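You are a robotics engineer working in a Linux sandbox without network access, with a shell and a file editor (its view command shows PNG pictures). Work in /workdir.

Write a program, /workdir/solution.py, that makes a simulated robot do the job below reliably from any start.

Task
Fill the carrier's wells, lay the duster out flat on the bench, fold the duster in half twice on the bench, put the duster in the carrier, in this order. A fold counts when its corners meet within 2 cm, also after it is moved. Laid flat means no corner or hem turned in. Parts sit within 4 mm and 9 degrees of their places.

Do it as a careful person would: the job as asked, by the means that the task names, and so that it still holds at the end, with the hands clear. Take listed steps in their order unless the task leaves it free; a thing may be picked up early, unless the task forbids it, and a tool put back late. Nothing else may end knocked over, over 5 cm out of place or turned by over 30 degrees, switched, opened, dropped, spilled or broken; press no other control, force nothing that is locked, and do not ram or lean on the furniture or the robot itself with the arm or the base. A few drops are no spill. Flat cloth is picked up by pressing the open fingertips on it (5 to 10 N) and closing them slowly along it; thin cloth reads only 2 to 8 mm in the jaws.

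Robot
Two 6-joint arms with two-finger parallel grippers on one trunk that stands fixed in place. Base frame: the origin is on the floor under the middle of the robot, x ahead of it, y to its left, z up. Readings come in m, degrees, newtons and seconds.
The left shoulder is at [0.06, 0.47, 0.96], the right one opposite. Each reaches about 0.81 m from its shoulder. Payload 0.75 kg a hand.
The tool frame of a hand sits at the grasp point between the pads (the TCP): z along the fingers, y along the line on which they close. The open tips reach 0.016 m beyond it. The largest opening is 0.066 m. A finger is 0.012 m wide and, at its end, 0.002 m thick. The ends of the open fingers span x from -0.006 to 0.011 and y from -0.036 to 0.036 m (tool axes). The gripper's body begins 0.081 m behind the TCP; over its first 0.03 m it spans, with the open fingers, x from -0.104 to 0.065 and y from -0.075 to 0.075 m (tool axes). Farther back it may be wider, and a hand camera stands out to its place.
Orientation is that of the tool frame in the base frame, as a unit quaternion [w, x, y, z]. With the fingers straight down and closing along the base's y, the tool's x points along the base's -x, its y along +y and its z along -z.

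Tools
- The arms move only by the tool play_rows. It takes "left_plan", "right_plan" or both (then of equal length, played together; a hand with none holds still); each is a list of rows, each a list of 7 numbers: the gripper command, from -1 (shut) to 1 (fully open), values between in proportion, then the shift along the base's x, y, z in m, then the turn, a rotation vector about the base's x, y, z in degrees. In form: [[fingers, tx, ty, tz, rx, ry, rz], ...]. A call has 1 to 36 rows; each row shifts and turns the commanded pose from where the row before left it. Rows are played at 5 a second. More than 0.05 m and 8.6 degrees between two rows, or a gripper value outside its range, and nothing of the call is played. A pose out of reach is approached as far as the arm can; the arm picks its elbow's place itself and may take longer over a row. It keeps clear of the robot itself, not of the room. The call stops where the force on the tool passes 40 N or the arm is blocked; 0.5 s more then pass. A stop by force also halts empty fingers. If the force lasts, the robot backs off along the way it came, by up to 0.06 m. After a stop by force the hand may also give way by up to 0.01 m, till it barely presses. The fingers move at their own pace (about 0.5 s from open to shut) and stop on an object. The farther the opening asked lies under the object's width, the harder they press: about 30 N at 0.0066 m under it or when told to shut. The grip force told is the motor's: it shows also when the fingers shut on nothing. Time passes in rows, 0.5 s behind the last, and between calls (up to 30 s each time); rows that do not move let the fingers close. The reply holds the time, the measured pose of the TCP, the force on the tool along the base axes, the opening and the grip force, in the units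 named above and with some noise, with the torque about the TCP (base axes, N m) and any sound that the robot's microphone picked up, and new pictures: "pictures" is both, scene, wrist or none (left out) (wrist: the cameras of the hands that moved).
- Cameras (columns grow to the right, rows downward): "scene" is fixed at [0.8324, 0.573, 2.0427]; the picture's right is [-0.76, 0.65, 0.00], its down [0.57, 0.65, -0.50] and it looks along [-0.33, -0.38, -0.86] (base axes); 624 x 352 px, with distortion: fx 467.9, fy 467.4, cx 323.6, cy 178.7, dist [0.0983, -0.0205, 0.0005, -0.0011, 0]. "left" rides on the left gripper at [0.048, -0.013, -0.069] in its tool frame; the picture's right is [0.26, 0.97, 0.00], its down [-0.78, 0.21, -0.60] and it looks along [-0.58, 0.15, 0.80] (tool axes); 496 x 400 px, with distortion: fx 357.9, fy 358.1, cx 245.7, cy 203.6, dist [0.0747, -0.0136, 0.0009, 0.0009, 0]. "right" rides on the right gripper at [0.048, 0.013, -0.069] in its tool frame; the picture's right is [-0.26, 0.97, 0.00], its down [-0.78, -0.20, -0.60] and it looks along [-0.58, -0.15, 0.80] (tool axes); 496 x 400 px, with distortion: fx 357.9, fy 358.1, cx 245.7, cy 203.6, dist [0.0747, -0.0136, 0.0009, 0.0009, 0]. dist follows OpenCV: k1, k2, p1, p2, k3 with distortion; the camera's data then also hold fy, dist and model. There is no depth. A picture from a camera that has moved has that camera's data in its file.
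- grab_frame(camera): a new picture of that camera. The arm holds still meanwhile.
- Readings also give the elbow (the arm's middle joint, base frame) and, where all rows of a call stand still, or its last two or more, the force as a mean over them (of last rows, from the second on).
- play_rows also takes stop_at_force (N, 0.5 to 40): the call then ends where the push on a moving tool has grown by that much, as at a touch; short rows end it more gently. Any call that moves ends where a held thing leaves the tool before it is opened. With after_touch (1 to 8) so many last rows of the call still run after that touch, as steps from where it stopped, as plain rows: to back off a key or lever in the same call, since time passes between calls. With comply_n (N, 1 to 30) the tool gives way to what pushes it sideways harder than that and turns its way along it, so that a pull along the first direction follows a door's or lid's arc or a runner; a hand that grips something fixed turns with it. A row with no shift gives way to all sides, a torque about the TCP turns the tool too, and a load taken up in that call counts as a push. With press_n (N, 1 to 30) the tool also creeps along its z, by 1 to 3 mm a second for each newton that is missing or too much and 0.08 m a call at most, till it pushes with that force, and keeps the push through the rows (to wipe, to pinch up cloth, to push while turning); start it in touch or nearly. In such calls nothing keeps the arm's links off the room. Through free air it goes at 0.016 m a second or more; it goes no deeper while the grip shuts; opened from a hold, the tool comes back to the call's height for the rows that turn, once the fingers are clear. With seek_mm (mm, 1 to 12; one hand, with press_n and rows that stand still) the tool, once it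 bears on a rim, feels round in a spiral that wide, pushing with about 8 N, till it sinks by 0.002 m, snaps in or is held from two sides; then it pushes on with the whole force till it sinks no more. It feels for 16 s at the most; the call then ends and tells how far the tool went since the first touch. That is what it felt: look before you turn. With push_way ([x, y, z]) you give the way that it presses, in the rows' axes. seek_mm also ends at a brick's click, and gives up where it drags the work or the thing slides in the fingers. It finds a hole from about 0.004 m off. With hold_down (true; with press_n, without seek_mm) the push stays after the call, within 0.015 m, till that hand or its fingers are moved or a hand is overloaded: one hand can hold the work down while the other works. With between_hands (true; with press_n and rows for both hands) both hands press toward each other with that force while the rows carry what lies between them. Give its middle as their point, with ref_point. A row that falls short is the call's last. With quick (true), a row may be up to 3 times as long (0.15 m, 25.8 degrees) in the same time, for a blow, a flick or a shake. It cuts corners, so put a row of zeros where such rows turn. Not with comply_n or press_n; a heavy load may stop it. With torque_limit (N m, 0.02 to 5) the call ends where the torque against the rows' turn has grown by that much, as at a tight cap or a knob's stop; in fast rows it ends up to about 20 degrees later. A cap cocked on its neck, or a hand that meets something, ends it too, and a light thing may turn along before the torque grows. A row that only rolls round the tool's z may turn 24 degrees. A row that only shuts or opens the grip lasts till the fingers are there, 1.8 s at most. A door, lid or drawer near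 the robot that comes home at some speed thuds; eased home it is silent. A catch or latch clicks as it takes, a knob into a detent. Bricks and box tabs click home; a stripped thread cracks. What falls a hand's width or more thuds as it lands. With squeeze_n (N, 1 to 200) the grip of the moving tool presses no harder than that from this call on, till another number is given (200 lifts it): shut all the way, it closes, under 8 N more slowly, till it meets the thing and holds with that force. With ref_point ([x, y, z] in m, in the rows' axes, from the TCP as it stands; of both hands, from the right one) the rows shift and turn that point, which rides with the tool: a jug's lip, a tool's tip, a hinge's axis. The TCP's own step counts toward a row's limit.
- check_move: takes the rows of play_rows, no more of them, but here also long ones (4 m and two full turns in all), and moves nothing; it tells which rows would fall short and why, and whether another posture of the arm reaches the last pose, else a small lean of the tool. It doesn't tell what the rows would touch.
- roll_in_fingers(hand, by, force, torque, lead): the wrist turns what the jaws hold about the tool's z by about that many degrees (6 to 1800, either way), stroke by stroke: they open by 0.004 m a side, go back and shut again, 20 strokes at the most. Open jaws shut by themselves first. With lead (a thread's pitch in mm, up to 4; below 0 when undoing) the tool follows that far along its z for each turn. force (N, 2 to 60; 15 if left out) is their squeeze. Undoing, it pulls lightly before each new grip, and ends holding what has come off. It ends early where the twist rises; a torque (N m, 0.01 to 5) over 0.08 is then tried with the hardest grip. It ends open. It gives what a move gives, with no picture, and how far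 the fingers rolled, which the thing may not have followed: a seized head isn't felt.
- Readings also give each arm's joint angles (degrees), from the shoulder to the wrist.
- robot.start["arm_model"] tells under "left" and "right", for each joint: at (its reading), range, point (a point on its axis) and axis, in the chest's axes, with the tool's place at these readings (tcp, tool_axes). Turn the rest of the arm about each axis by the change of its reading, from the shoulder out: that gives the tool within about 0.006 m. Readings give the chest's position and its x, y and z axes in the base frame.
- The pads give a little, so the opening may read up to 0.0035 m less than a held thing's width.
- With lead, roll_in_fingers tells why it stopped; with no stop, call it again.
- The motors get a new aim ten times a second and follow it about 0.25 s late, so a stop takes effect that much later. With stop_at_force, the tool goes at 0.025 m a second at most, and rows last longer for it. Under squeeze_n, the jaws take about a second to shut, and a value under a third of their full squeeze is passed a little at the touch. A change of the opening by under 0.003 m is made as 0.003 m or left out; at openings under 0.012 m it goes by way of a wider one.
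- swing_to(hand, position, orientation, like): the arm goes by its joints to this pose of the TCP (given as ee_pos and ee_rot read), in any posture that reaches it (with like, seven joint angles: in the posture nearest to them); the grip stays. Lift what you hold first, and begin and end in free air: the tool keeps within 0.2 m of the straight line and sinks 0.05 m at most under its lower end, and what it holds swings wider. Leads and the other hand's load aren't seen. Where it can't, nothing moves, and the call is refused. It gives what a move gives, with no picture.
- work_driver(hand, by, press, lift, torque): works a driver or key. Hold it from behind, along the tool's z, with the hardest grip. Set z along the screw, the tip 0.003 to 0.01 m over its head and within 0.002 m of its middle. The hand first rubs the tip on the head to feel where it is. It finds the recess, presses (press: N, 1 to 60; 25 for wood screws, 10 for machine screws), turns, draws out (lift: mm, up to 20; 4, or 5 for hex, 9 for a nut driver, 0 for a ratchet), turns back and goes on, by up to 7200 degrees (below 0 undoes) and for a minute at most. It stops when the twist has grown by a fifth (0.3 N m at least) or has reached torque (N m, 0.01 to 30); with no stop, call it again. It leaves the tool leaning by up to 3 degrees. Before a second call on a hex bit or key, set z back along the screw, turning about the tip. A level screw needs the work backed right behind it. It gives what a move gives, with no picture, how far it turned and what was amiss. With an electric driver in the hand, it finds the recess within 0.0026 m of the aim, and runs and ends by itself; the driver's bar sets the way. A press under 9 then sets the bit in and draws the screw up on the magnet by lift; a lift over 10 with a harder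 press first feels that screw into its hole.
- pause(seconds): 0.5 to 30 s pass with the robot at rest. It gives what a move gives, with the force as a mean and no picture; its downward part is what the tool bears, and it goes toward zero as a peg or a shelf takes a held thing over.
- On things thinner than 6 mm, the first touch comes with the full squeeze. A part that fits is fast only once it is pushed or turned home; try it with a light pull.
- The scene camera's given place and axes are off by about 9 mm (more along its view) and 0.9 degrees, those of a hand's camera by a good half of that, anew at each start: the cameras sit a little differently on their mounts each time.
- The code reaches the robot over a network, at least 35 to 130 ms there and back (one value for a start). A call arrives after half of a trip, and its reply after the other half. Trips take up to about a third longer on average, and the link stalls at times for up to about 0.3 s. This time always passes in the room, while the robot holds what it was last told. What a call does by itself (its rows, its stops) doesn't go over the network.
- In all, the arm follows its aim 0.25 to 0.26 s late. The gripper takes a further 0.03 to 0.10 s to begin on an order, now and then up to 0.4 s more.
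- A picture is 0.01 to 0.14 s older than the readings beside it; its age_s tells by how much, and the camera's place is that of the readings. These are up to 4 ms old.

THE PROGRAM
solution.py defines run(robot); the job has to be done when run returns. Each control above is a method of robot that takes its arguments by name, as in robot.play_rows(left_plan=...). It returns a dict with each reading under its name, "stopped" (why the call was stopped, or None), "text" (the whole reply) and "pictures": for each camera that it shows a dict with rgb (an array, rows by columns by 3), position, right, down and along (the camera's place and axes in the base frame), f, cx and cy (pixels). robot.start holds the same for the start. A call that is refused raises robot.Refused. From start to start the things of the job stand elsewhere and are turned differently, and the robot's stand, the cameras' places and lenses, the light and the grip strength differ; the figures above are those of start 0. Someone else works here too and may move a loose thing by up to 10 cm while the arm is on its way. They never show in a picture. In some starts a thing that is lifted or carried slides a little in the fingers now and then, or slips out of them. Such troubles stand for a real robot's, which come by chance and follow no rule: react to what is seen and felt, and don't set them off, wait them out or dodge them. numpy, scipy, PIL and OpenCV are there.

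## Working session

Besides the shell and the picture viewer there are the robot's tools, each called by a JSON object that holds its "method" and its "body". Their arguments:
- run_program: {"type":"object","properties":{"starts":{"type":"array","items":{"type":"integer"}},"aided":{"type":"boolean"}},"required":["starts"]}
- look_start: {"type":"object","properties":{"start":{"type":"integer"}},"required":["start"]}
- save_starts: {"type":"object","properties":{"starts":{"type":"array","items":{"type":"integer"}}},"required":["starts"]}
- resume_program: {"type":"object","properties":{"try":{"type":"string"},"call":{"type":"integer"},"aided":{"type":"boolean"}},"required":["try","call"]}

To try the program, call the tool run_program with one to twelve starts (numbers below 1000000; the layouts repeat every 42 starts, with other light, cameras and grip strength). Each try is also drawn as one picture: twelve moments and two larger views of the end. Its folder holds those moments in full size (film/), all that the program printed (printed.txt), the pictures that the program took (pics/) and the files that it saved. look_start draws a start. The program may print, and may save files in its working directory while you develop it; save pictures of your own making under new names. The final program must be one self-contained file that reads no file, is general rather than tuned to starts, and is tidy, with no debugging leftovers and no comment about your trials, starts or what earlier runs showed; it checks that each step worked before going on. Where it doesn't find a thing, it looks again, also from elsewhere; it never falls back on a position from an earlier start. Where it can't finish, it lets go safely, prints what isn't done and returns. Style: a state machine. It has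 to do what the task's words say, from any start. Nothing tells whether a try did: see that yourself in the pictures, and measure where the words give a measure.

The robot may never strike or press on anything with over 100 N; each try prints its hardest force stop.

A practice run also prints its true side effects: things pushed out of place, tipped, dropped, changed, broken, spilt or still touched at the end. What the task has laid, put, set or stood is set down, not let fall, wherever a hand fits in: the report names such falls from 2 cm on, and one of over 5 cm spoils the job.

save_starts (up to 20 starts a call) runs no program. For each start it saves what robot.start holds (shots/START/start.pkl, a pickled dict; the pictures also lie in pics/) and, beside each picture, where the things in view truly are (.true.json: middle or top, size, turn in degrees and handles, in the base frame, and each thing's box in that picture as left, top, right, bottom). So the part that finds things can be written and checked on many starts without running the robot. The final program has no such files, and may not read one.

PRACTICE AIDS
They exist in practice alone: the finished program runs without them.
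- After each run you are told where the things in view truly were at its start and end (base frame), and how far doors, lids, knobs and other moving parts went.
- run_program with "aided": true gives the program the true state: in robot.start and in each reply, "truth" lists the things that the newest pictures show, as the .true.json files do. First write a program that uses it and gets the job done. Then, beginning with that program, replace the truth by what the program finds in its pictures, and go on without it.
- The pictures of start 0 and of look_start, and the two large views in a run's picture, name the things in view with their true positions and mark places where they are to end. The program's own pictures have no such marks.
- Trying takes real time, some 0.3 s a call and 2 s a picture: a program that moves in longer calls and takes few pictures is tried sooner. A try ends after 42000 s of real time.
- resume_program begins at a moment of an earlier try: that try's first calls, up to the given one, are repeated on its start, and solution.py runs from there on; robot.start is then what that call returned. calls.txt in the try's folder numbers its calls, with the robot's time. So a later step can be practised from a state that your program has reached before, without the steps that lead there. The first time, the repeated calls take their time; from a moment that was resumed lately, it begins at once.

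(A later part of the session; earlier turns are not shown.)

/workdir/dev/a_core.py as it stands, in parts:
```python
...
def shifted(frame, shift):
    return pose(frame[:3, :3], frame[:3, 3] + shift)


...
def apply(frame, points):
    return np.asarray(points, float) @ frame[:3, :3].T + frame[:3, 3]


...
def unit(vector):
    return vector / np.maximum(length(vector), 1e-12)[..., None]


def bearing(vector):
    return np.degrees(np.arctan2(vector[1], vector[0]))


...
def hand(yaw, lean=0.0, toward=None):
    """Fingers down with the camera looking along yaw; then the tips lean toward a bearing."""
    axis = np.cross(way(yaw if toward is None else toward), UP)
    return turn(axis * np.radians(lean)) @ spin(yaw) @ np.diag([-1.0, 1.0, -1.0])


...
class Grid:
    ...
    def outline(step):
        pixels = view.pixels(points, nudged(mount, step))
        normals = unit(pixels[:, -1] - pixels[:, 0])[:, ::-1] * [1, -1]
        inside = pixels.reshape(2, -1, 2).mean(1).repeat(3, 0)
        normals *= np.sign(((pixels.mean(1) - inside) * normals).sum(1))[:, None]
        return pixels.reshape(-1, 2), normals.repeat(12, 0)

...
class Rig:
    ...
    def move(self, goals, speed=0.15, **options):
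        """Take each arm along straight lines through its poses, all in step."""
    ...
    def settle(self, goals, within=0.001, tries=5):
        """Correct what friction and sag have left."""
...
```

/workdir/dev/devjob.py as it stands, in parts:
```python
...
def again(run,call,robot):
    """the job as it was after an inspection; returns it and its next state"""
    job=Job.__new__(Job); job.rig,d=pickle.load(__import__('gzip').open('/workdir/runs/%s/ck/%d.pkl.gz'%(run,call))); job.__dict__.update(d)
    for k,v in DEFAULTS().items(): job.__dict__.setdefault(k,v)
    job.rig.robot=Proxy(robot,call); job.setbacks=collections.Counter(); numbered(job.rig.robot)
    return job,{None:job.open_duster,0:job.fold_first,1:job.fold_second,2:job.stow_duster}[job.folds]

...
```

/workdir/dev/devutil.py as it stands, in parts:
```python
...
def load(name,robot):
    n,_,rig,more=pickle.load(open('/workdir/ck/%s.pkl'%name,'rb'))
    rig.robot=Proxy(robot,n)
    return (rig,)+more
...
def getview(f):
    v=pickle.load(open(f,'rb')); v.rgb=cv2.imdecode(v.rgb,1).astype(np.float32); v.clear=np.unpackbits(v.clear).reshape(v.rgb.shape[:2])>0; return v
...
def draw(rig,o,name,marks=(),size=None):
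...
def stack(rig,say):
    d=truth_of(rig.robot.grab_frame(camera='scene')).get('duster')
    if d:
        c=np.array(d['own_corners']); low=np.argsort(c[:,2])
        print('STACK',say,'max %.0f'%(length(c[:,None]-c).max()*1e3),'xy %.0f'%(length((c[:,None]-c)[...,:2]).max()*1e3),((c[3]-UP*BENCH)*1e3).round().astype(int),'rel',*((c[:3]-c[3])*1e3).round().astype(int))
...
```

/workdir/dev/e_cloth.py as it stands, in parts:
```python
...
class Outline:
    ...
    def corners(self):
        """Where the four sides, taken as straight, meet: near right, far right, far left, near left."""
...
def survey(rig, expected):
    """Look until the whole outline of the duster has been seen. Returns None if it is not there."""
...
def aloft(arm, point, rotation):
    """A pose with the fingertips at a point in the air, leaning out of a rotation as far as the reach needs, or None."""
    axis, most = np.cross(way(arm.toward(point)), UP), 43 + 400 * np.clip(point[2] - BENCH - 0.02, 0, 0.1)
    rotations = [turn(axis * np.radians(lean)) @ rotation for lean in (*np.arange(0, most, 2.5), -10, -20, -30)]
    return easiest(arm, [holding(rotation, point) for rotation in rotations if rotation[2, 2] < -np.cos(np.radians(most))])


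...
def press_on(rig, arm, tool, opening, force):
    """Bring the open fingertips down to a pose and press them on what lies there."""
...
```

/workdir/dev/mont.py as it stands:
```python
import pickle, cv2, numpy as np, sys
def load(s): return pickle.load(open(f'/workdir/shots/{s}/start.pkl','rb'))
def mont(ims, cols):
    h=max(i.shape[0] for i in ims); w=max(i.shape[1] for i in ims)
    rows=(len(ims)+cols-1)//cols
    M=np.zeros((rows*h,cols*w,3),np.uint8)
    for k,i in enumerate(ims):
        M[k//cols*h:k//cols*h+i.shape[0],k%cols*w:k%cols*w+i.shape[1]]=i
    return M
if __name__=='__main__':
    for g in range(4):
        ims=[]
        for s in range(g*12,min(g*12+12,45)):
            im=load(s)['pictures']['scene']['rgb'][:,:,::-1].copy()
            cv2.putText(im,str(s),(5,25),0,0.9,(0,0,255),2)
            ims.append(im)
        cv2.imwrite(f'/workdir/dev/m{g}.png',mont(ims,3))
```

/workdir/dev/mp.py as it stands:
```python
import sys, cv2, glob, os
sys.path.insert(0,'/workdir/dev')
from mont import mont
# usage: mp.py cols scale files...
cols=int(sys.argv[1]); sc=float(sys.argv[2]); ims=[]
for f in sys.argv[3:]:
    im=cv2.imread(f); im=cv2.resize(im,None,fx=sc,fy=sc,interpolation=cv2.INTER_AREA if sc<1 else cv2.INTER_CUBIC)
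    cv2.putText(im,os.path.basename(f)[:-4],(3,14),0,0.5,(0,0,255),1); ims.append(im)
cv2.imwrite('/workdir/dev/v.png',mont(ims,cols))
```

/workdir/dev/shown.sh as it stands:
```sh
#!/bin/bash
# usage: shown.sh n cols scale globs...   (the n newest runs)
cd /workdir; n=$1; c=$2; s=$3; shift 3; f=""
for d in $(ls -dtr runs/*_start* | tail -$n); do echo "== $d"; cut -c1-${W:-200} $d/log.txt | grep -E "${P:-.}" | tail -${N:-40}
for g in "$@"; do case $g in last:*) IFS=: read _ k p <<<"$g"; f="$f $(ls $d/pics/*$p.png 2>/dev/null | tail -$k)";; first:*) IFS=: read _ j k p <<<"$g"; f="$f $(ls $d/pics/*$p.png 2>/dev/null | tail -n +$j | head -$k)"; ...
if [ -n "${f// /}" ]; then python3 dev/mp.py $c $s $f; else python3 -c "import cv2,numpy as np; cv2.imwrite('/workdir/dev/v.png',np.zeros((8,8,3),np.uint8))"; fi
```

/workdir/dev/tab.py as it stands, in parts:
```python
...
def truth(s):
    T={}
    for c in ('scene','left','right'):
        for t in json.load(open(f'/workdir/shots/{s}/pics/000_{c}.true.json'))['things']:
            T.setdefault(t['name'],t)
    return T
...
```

```bash
cd /workdir; sed -n '/^366 STATE/,/^425/p' runs/139_start21/log.txt | cut -c1-130 | grep -v "carried l" | head -50; cat > dev/oc.py <<'E'
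import sys,glob,pickle,gzip; import numpy as np
for f in sys.argv[1:]:
    c=pickle.load(gzip.open(f))[5]; print(f[-20:],*((c-[0,0,0.74])*1e3).round().astype(int))
E
python3 dev/oc.py runs/139_start21/outl/0{366,402}* runs/139_start3/outl/0318* runs/138_start13/outl/0281*; python3 dev/mp.py 4 1 runs/139_start21/near_03[7-9]*.png runs/139_start21/top_0402*
```

```text
366 STATE folds 0 t=677
375    PINCH r t=694 tip [0.277 0.074 0.764] lean 3 str 0.94 F [ 4.1  9.3 -1.7] w 2.2  
383    PINCH l t=706 tip [0.289 0.344 0.765] lean 3 str 0.42 F [-0.3  0.6 -3.3] w 1.9  
384    carried r t=706 tip [0.276 0.075 0.83 ] lean 8 str 0.92 F [ 3.   9.3 -1.9] w 2.2 miss [ 0. -1.  5.] 
385    carried r t=709 tip [0.199 0.085 1.043] lean 22 str 0.93 F [-0.8 -6.8 -3.8] w 1.9 miss [ 1. -6. -3.] 
386    carried r t=712 tip [0.473 0.058 0.896] lean 36 str 0.92 F [-4.4 -4.6  0.3] w 1.9 miss [-2.  3. 19.] 
387    carried r t=713 tip [0.501 0.06  0.898] lean 40 str 0.93 F [-4.5 -4.7  0.1] w 1.9 miss [ 0. -0.  2.] 
388    carried r t=716 tip [0.365 0.07  0.815] lean 53 str 0.92 F [-4.2 -3.1  1.6] w 1.9 miss [ 2. -1. -5.] 
389    CORNER right 0.016000000000000056 0.014500000000000056
390    CORNER left 0.02850000000000011 -0.007999999999999965
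391    carried r t=720 tip [0.34  0.083 0.776] lean 24 str 0.89 F [-2.7 -4.2  1.7] w 1.9 miss [6. 1. 4.] 
392    carried r t=721 tip [0.328 0.079 0.756] lean 25 str 0.86 F [ 4.2  7.5 -2.3] w 1.9 miss [-3.  1. -2.] 
402    SHAPE area 0.0578 sides [174. 340. 168. 334.] corners [-5. -5. -4. -6.] strays [-4. -5. -5. -2.] [4. 3. 4. 3.] at [0.3062 0
402    TRUE open 0.51 top 0.757 pairs(01 12 23 30 02 13) [313.  18. 333.  19. 325. 321.] z [9. 5. 5. 1.]
402 STATE folds 1 t=739
410    PINCH l t=753 tip [0.381 0.086 0.763] lean 3 str 0.84 F [ 2.  -2.8 -3.7] w 3.8  
412    BEHIND 62 0
415 fold_second: the duster's lower hem is not seen
425    SHAPE area 0.0296 sides [174. 170. 168. 178.] corners [-11.  -7.  -1.  -9.] strays [-6. -2. -7. -4.] [4. 3. 5. 2.] at [0.32
1/outl/0366_0.pkl.gz [288 379   3] [263  58   1] [590  18   1] [619 347  11]
1/outl/0402_1.pkl.gz [335 386   9] [320  73   5] [306  62   5] [351 392   1]
3/outl/0318_1.pkl.gz [353 371   4] [352 369   7] [315  47   7] [317  41   8]
3/outl/0281_1.pkl.gz [304 371   9] [290  43   6] [285  40   5] [302 374   1]
```

View /workdir/dev/v.png

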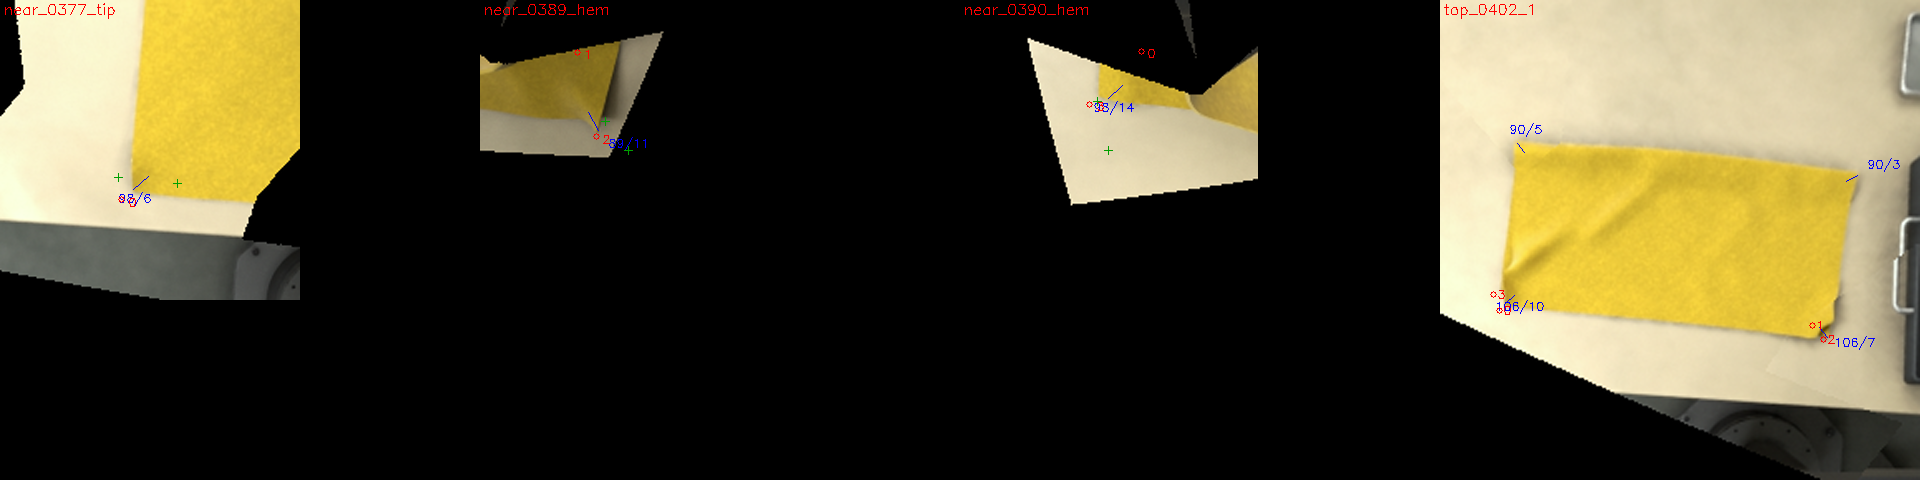

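```bash
cd /workdir; cat > dev/vc.py <<'E'
import sys,glob,pickle; sys.path.insert(0,'/workdir/dev')
from devjob import *
ims=[]
for f in sys.argv[1:]:
    v=getview(f); d=v.truth.get('duster'); ims.append(np.uint8(v.rgb[...,::-1]))
    print(f[-9:],'tip',((apply(v.tool,TIP)-[0,0,0.74])*1e3).round(),*(((np.array(d['own_corners'])-[0,0,0.74])*1e3).round().astype(int) if d else []))
while len(ims)%3: ims.append(ims[0]*0)
cv2.imwrite('/workdir/dev/v.png',np.vstack([np.hstack(ims[i:i+3]) for i in range(0,len(ims),3)]))
E
python3 dev/vc.py runs/139_start21/views/3{89,90,97}_*; grep -E "^39[12]" runs/139_start21/log.txt | cut -c1-130
```

```text
389_r.pkl tip [365.  70.  75.] [382 359  91] [359  75  72] [308  64  13] [350 390   1]
390_l.pkl tip [384. 345.  74.] [382 359  91] [359  75  72] [308  64  13] [350 390   1]
391    carried r t=720 tip [0.34  0.083 0.776] lean 24 str 0.89 F [-2.7 -4.2  1.7] w 1.9 miss [6. 1. 4.] 
391    carried l t=720 tip [0.375 0.362 0.782] lean 25 str 0.54 F [ 4.4 -0.2 -2.6] w 1.9 miss [-0.  0. -1.] 
392    carried r t=721 tip [0.328 0.079 0.756] lean 25 str 0.86 F [ 4.2  7.5 -2.3] w 1.9 miss [-3.  1. -2.] 
392    carried l t=721 tip [0.356 0.369 0.755] lean 25 str 0.51 F [ 0.7 -1.3  2.2] w 1.9 miss [-0.  1. -1.] Traceback (most recent call last):
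  File "/workdir/dev/vc.py", line 5, in <module>
    v=getview(f); d=v.truth.get('duster'); ims.append(np.uint8(v.rgb[...,::-1]))
  File "/workdir/dev/devutil.py", line 48, in getview
    v=pickle.load(open(f,'rb')); v.rgb=cv2.imdecode(v.rgb,1).astype(np.float32); v.clear=np.unpackbits(v.clear).reshape(v.rgb.shape[:2])>0; return v
                  ~~~~^^^^^^^^
FileNotFoundError: [Errno 2] No such file or directory: 'runs/139_start21/views/397_*'
```

View /workdir/dev/v.png

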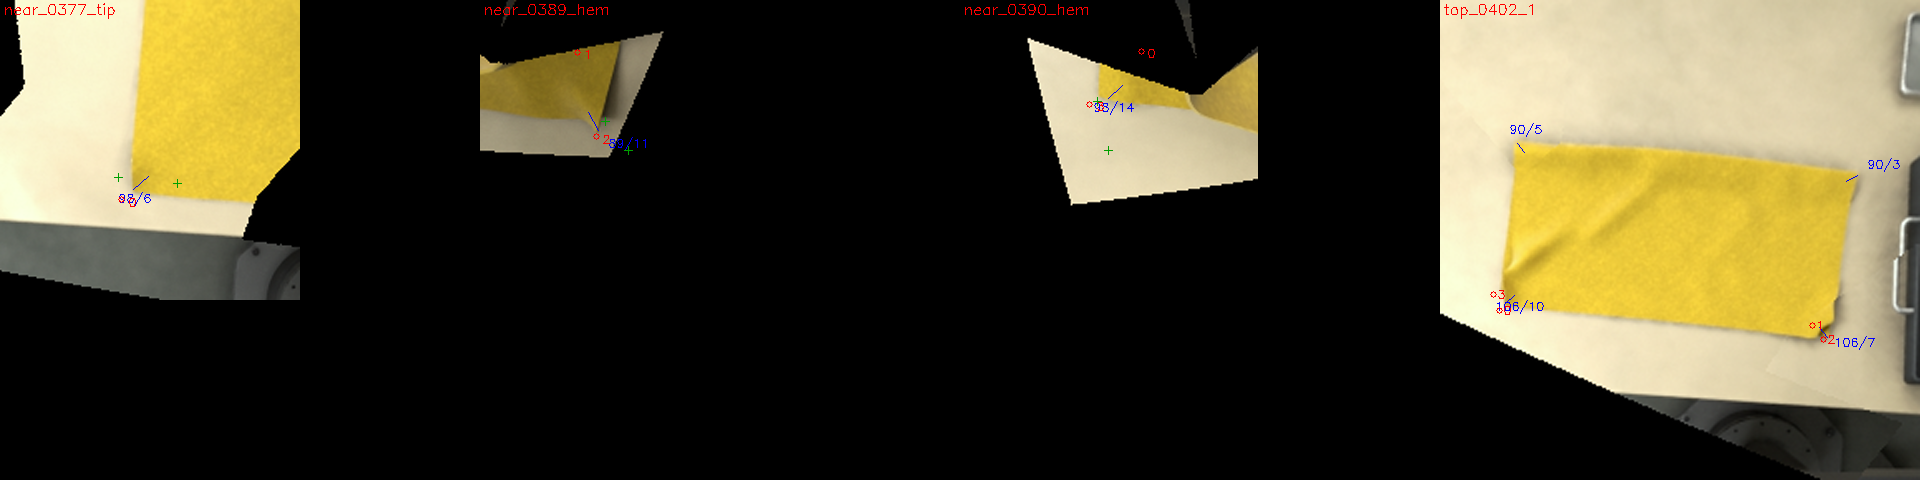

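```bash
cd /workdir; cat > solution.py <<'E'
import sys; sys.path.insert(0,'/workdir/dev')
from devjob import *
@guarded
def run(robot):
    job,st=again('138_start13',305,robot); rig=job.rig; L=rig.left; q=job.outline.corners()
    X=unit(q[1]-q[0]); Y=np.cross(UP,X); stack(rig,'start')
    p=q[:2].mean(0)+0.03*Y
    for force in (2,7):
        T=aloft(L,p,hand(bearing(-Y))); press_on(rig,L,T,0.066,force); stack(rig,'pressed %d %s'%(force,L.tip))
        rig.move({L:shifted(L.tool,-0.05*Y)},speed=0.04,press_n=force,push_way=DOWN); stack(rig,'dragged %s'%L.tip)
        rig.move({L:shifted(L.tool,UP*0.06)}); stack(rig,'off'); p=p-0.045*Y
    o=survey(rig,job.outline.middle-0.08*Y); draw(rig,o,'a'); q=o.corners(); p=q[3]+0.02*X-0.035*Y
    for z in (0.008,0.006,0.004):
        P=[aloft(L,p+d*Y+UP*h,hand(0)) for d,h in ((0,0.04),(0,z),(0.015,z),(0.015,0.04))]
        rig.move({L:P[:2]},speed=0.08,grips={L:-1}); rig.settle({L:P[1]},0.001); stack(rig,'down %s'%L.tip); rig.move({L:P[2]},speed=0.03); stack(rig,'moved %s'%L.tip); rig.move({L:P[3]}); stack(rig,'off')
    o=survey(rig,o.middle); draw(rig,o,'b')
E
```

```text
(no output)
```

{"method": "resume_program", "body": {"try": "138_start13", "call": 305, "aided": true}}

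```text
start 13: the program ran to its end; ended at 545 s after 57 calls; force stops 0; side effects: none; picture: runs/140_start13/film.png
truly, at the start (base frame, m): screen spray middle [0.601, -0.429, 0.796], turned -87.0 degrees; contact cleaner middle [0.593, -0.299, 0.791], turned -87.0 degrees; dusting brush middle [0.585, -0.174, 0.784], turned -87.0 degrees; heat paste middle [0.605, -0.494, 0.767], turned -87.0 degrees; solder dispenser middle [0.597, -0.364, 0.775], turned -87.0 degrees; fuse pack middle [0.589, -0.234, 0.77], turned -87.0 degrees; duster middle [0.482, 0.097, 0.761], its own corners [[0.456, 0.102, 0.741], [0.404, 0.032, 0.761], [0.609, 0.074, 0.741], [0.515, 0.204, 0.742]], 24% lying open; bench top [0.582, -0.272, 0.74], turned -88.0 degrees; carrier top [0.395, -0.292, 0.744], turned -88.0 degrees; house-call carrier middle [0.397, -0.357, 0.757], turned -88.0 degrees; long steel tray middle [0.595, -0.334, 0.746], turned -87.0 degrees
truly, at the end (base frame, m): screen spray middle [0.473, -0.434, 0.796], turned -135.0 degrees; contact cleaner middle [0.475, -0.498, 0.791], turned -103.0 degrees; dusting brush middle [0.404, -0.436, 0.784], turned -144.0 degrees; heat paste middle [0.407, -0.499, 0.767], turned 175.0 degrees; solder dispenser middle [0.335, -0.439, 0.775], turned -95.0 degrees; fuse pack middle [0.336, -0.502, 0.77], turned -88.0 degrees; duster middle [0.383, 0.196, 0.744], its own corners [[0.316, 0.288, 0.743], [0.326, 0.29, 0.744], [0.321, 0.287, 0.746], [0.316, 0.29, 0.741]], 27% lying open; bench top [0.582, -0.272, 0.74], turned -88.0 degrees; carrier top [0.396, -0.292, 0.744], turned -88.0 degrees; house-call carrier middle [0.398, -0.357, 0.757], turned -88.0 degrees; folded blue t-shirt middle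 [0.484, -0.759, 0.769], turned -87.0 degrees; folded blue t-shirt middle [0.491, -0.766, 0.749], turned -90.0 degrees; long steel tray middle [0.595, -0.334, 0.746], turned -86.0 degrees; blue plug middle [0.29, 0.505, 0.746], turned -88.0 degrees
```

```bash
cd /workdir; W=150 N=70 dev/shown.sh 1 4 0.7 'top_*.png'
```

```text
== runs/140_start13
306 STACK start max 15 xy 12 [301 368   1] rel [ 2 -2  2] [12  2  8] [ 7 -2  9]
311 STACK pressed 2 [0.3893 0.2267 0.7442] max 14 xy 11 [301 368   1] rel [ 2 -2  2] [11  2  8] [ 7 -3  8]
313 STACK dragged [0.3882 0.1785 0.7446] max 14 xy 11 [301 321   1] rel [ 2 -2  2] [11  1  8] [ 6 -4  8]
315 STACK off max 13 xy 11 [301 322   1] rel [ 2 -2  2] [11  1  7] [ 6 -4  8]
320 STACK pressed 7 [0.3892 0.1826 0.7431] max 14 xy 11 [302 320   1] rel [ 2 -2  2] [11  1  8] [ 7 -4  8]
322 STACK dragged [0.393  0.1346 0.7437] max 14 xy 11 [306 272   1] rel [ 2 -3  2] [11  1  8] [ 7 -4  8]
324 STACK off max 14 xy 11 [306 272   1] rel [ 2 -2  2] [11  1  8] [ 6 -4  8]
328    TRUE open 0.26 top 0.76 pairs(01 12 23 30 02 13) [11.  7. 11.  3.  7. 14.] z [3. 9. 9. 1.]
335 STACK down [0.3369 0.2366 0.7476] max 13 xy 11 [306 272   1] rel [ 1 -2  2] [11  1  6] [ 6 -4  6]
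337 STACK moved [0.3353 0.2508 0.7477] max 13 xy 11 [306 272   1] rel [ 1 -2  2] [11  1  6] [ 6 -4  7]
339 STACK off max 13 xy 11 [306 272   1] rel [ 1 -2  2] [11  1  6] [ 6 -4  6]
346 STACK down [0.3369 0.2358 0.7465] max 12 xy 11 [309 273   1] rel [ 1 -2  2] [11  2  3] [ 6 -3  5]
348 STACK moved [0.3357 0.2515 0.7459] max 11 xy 11 [309 276   1] rel [ 1 -2  2] [11  1  3] [ 6 -3  5]
350 STACK off max 11 xy 11 [309 276   1] rel [ 1 -3  2] [11  1  2] [ 6 -3  5]
354 STACK down [0.3365 0.2358 0.7438] max 12 xy 11 [312 275   1] rel [ 1 -3  5] [11  1  5] [ 6 -3  8]
356 STACK moved [0.337  0.25   0.7437] max 11 xy 10 [315 290   1] rel [ 0 -3  5] [10  0  5] [ 5 -4  8]
358 STACK off max 10 xy 10 [316 290   1] rel [ 0 -2  2] [10  0  3] [ 5 -3  5]
362    TRUE open 0.27 top 0.759 pairs(01 12 23 30 02 13) [10.  6.  8.  3.  6. 10.] z [3. 4. 6. 1.]
```

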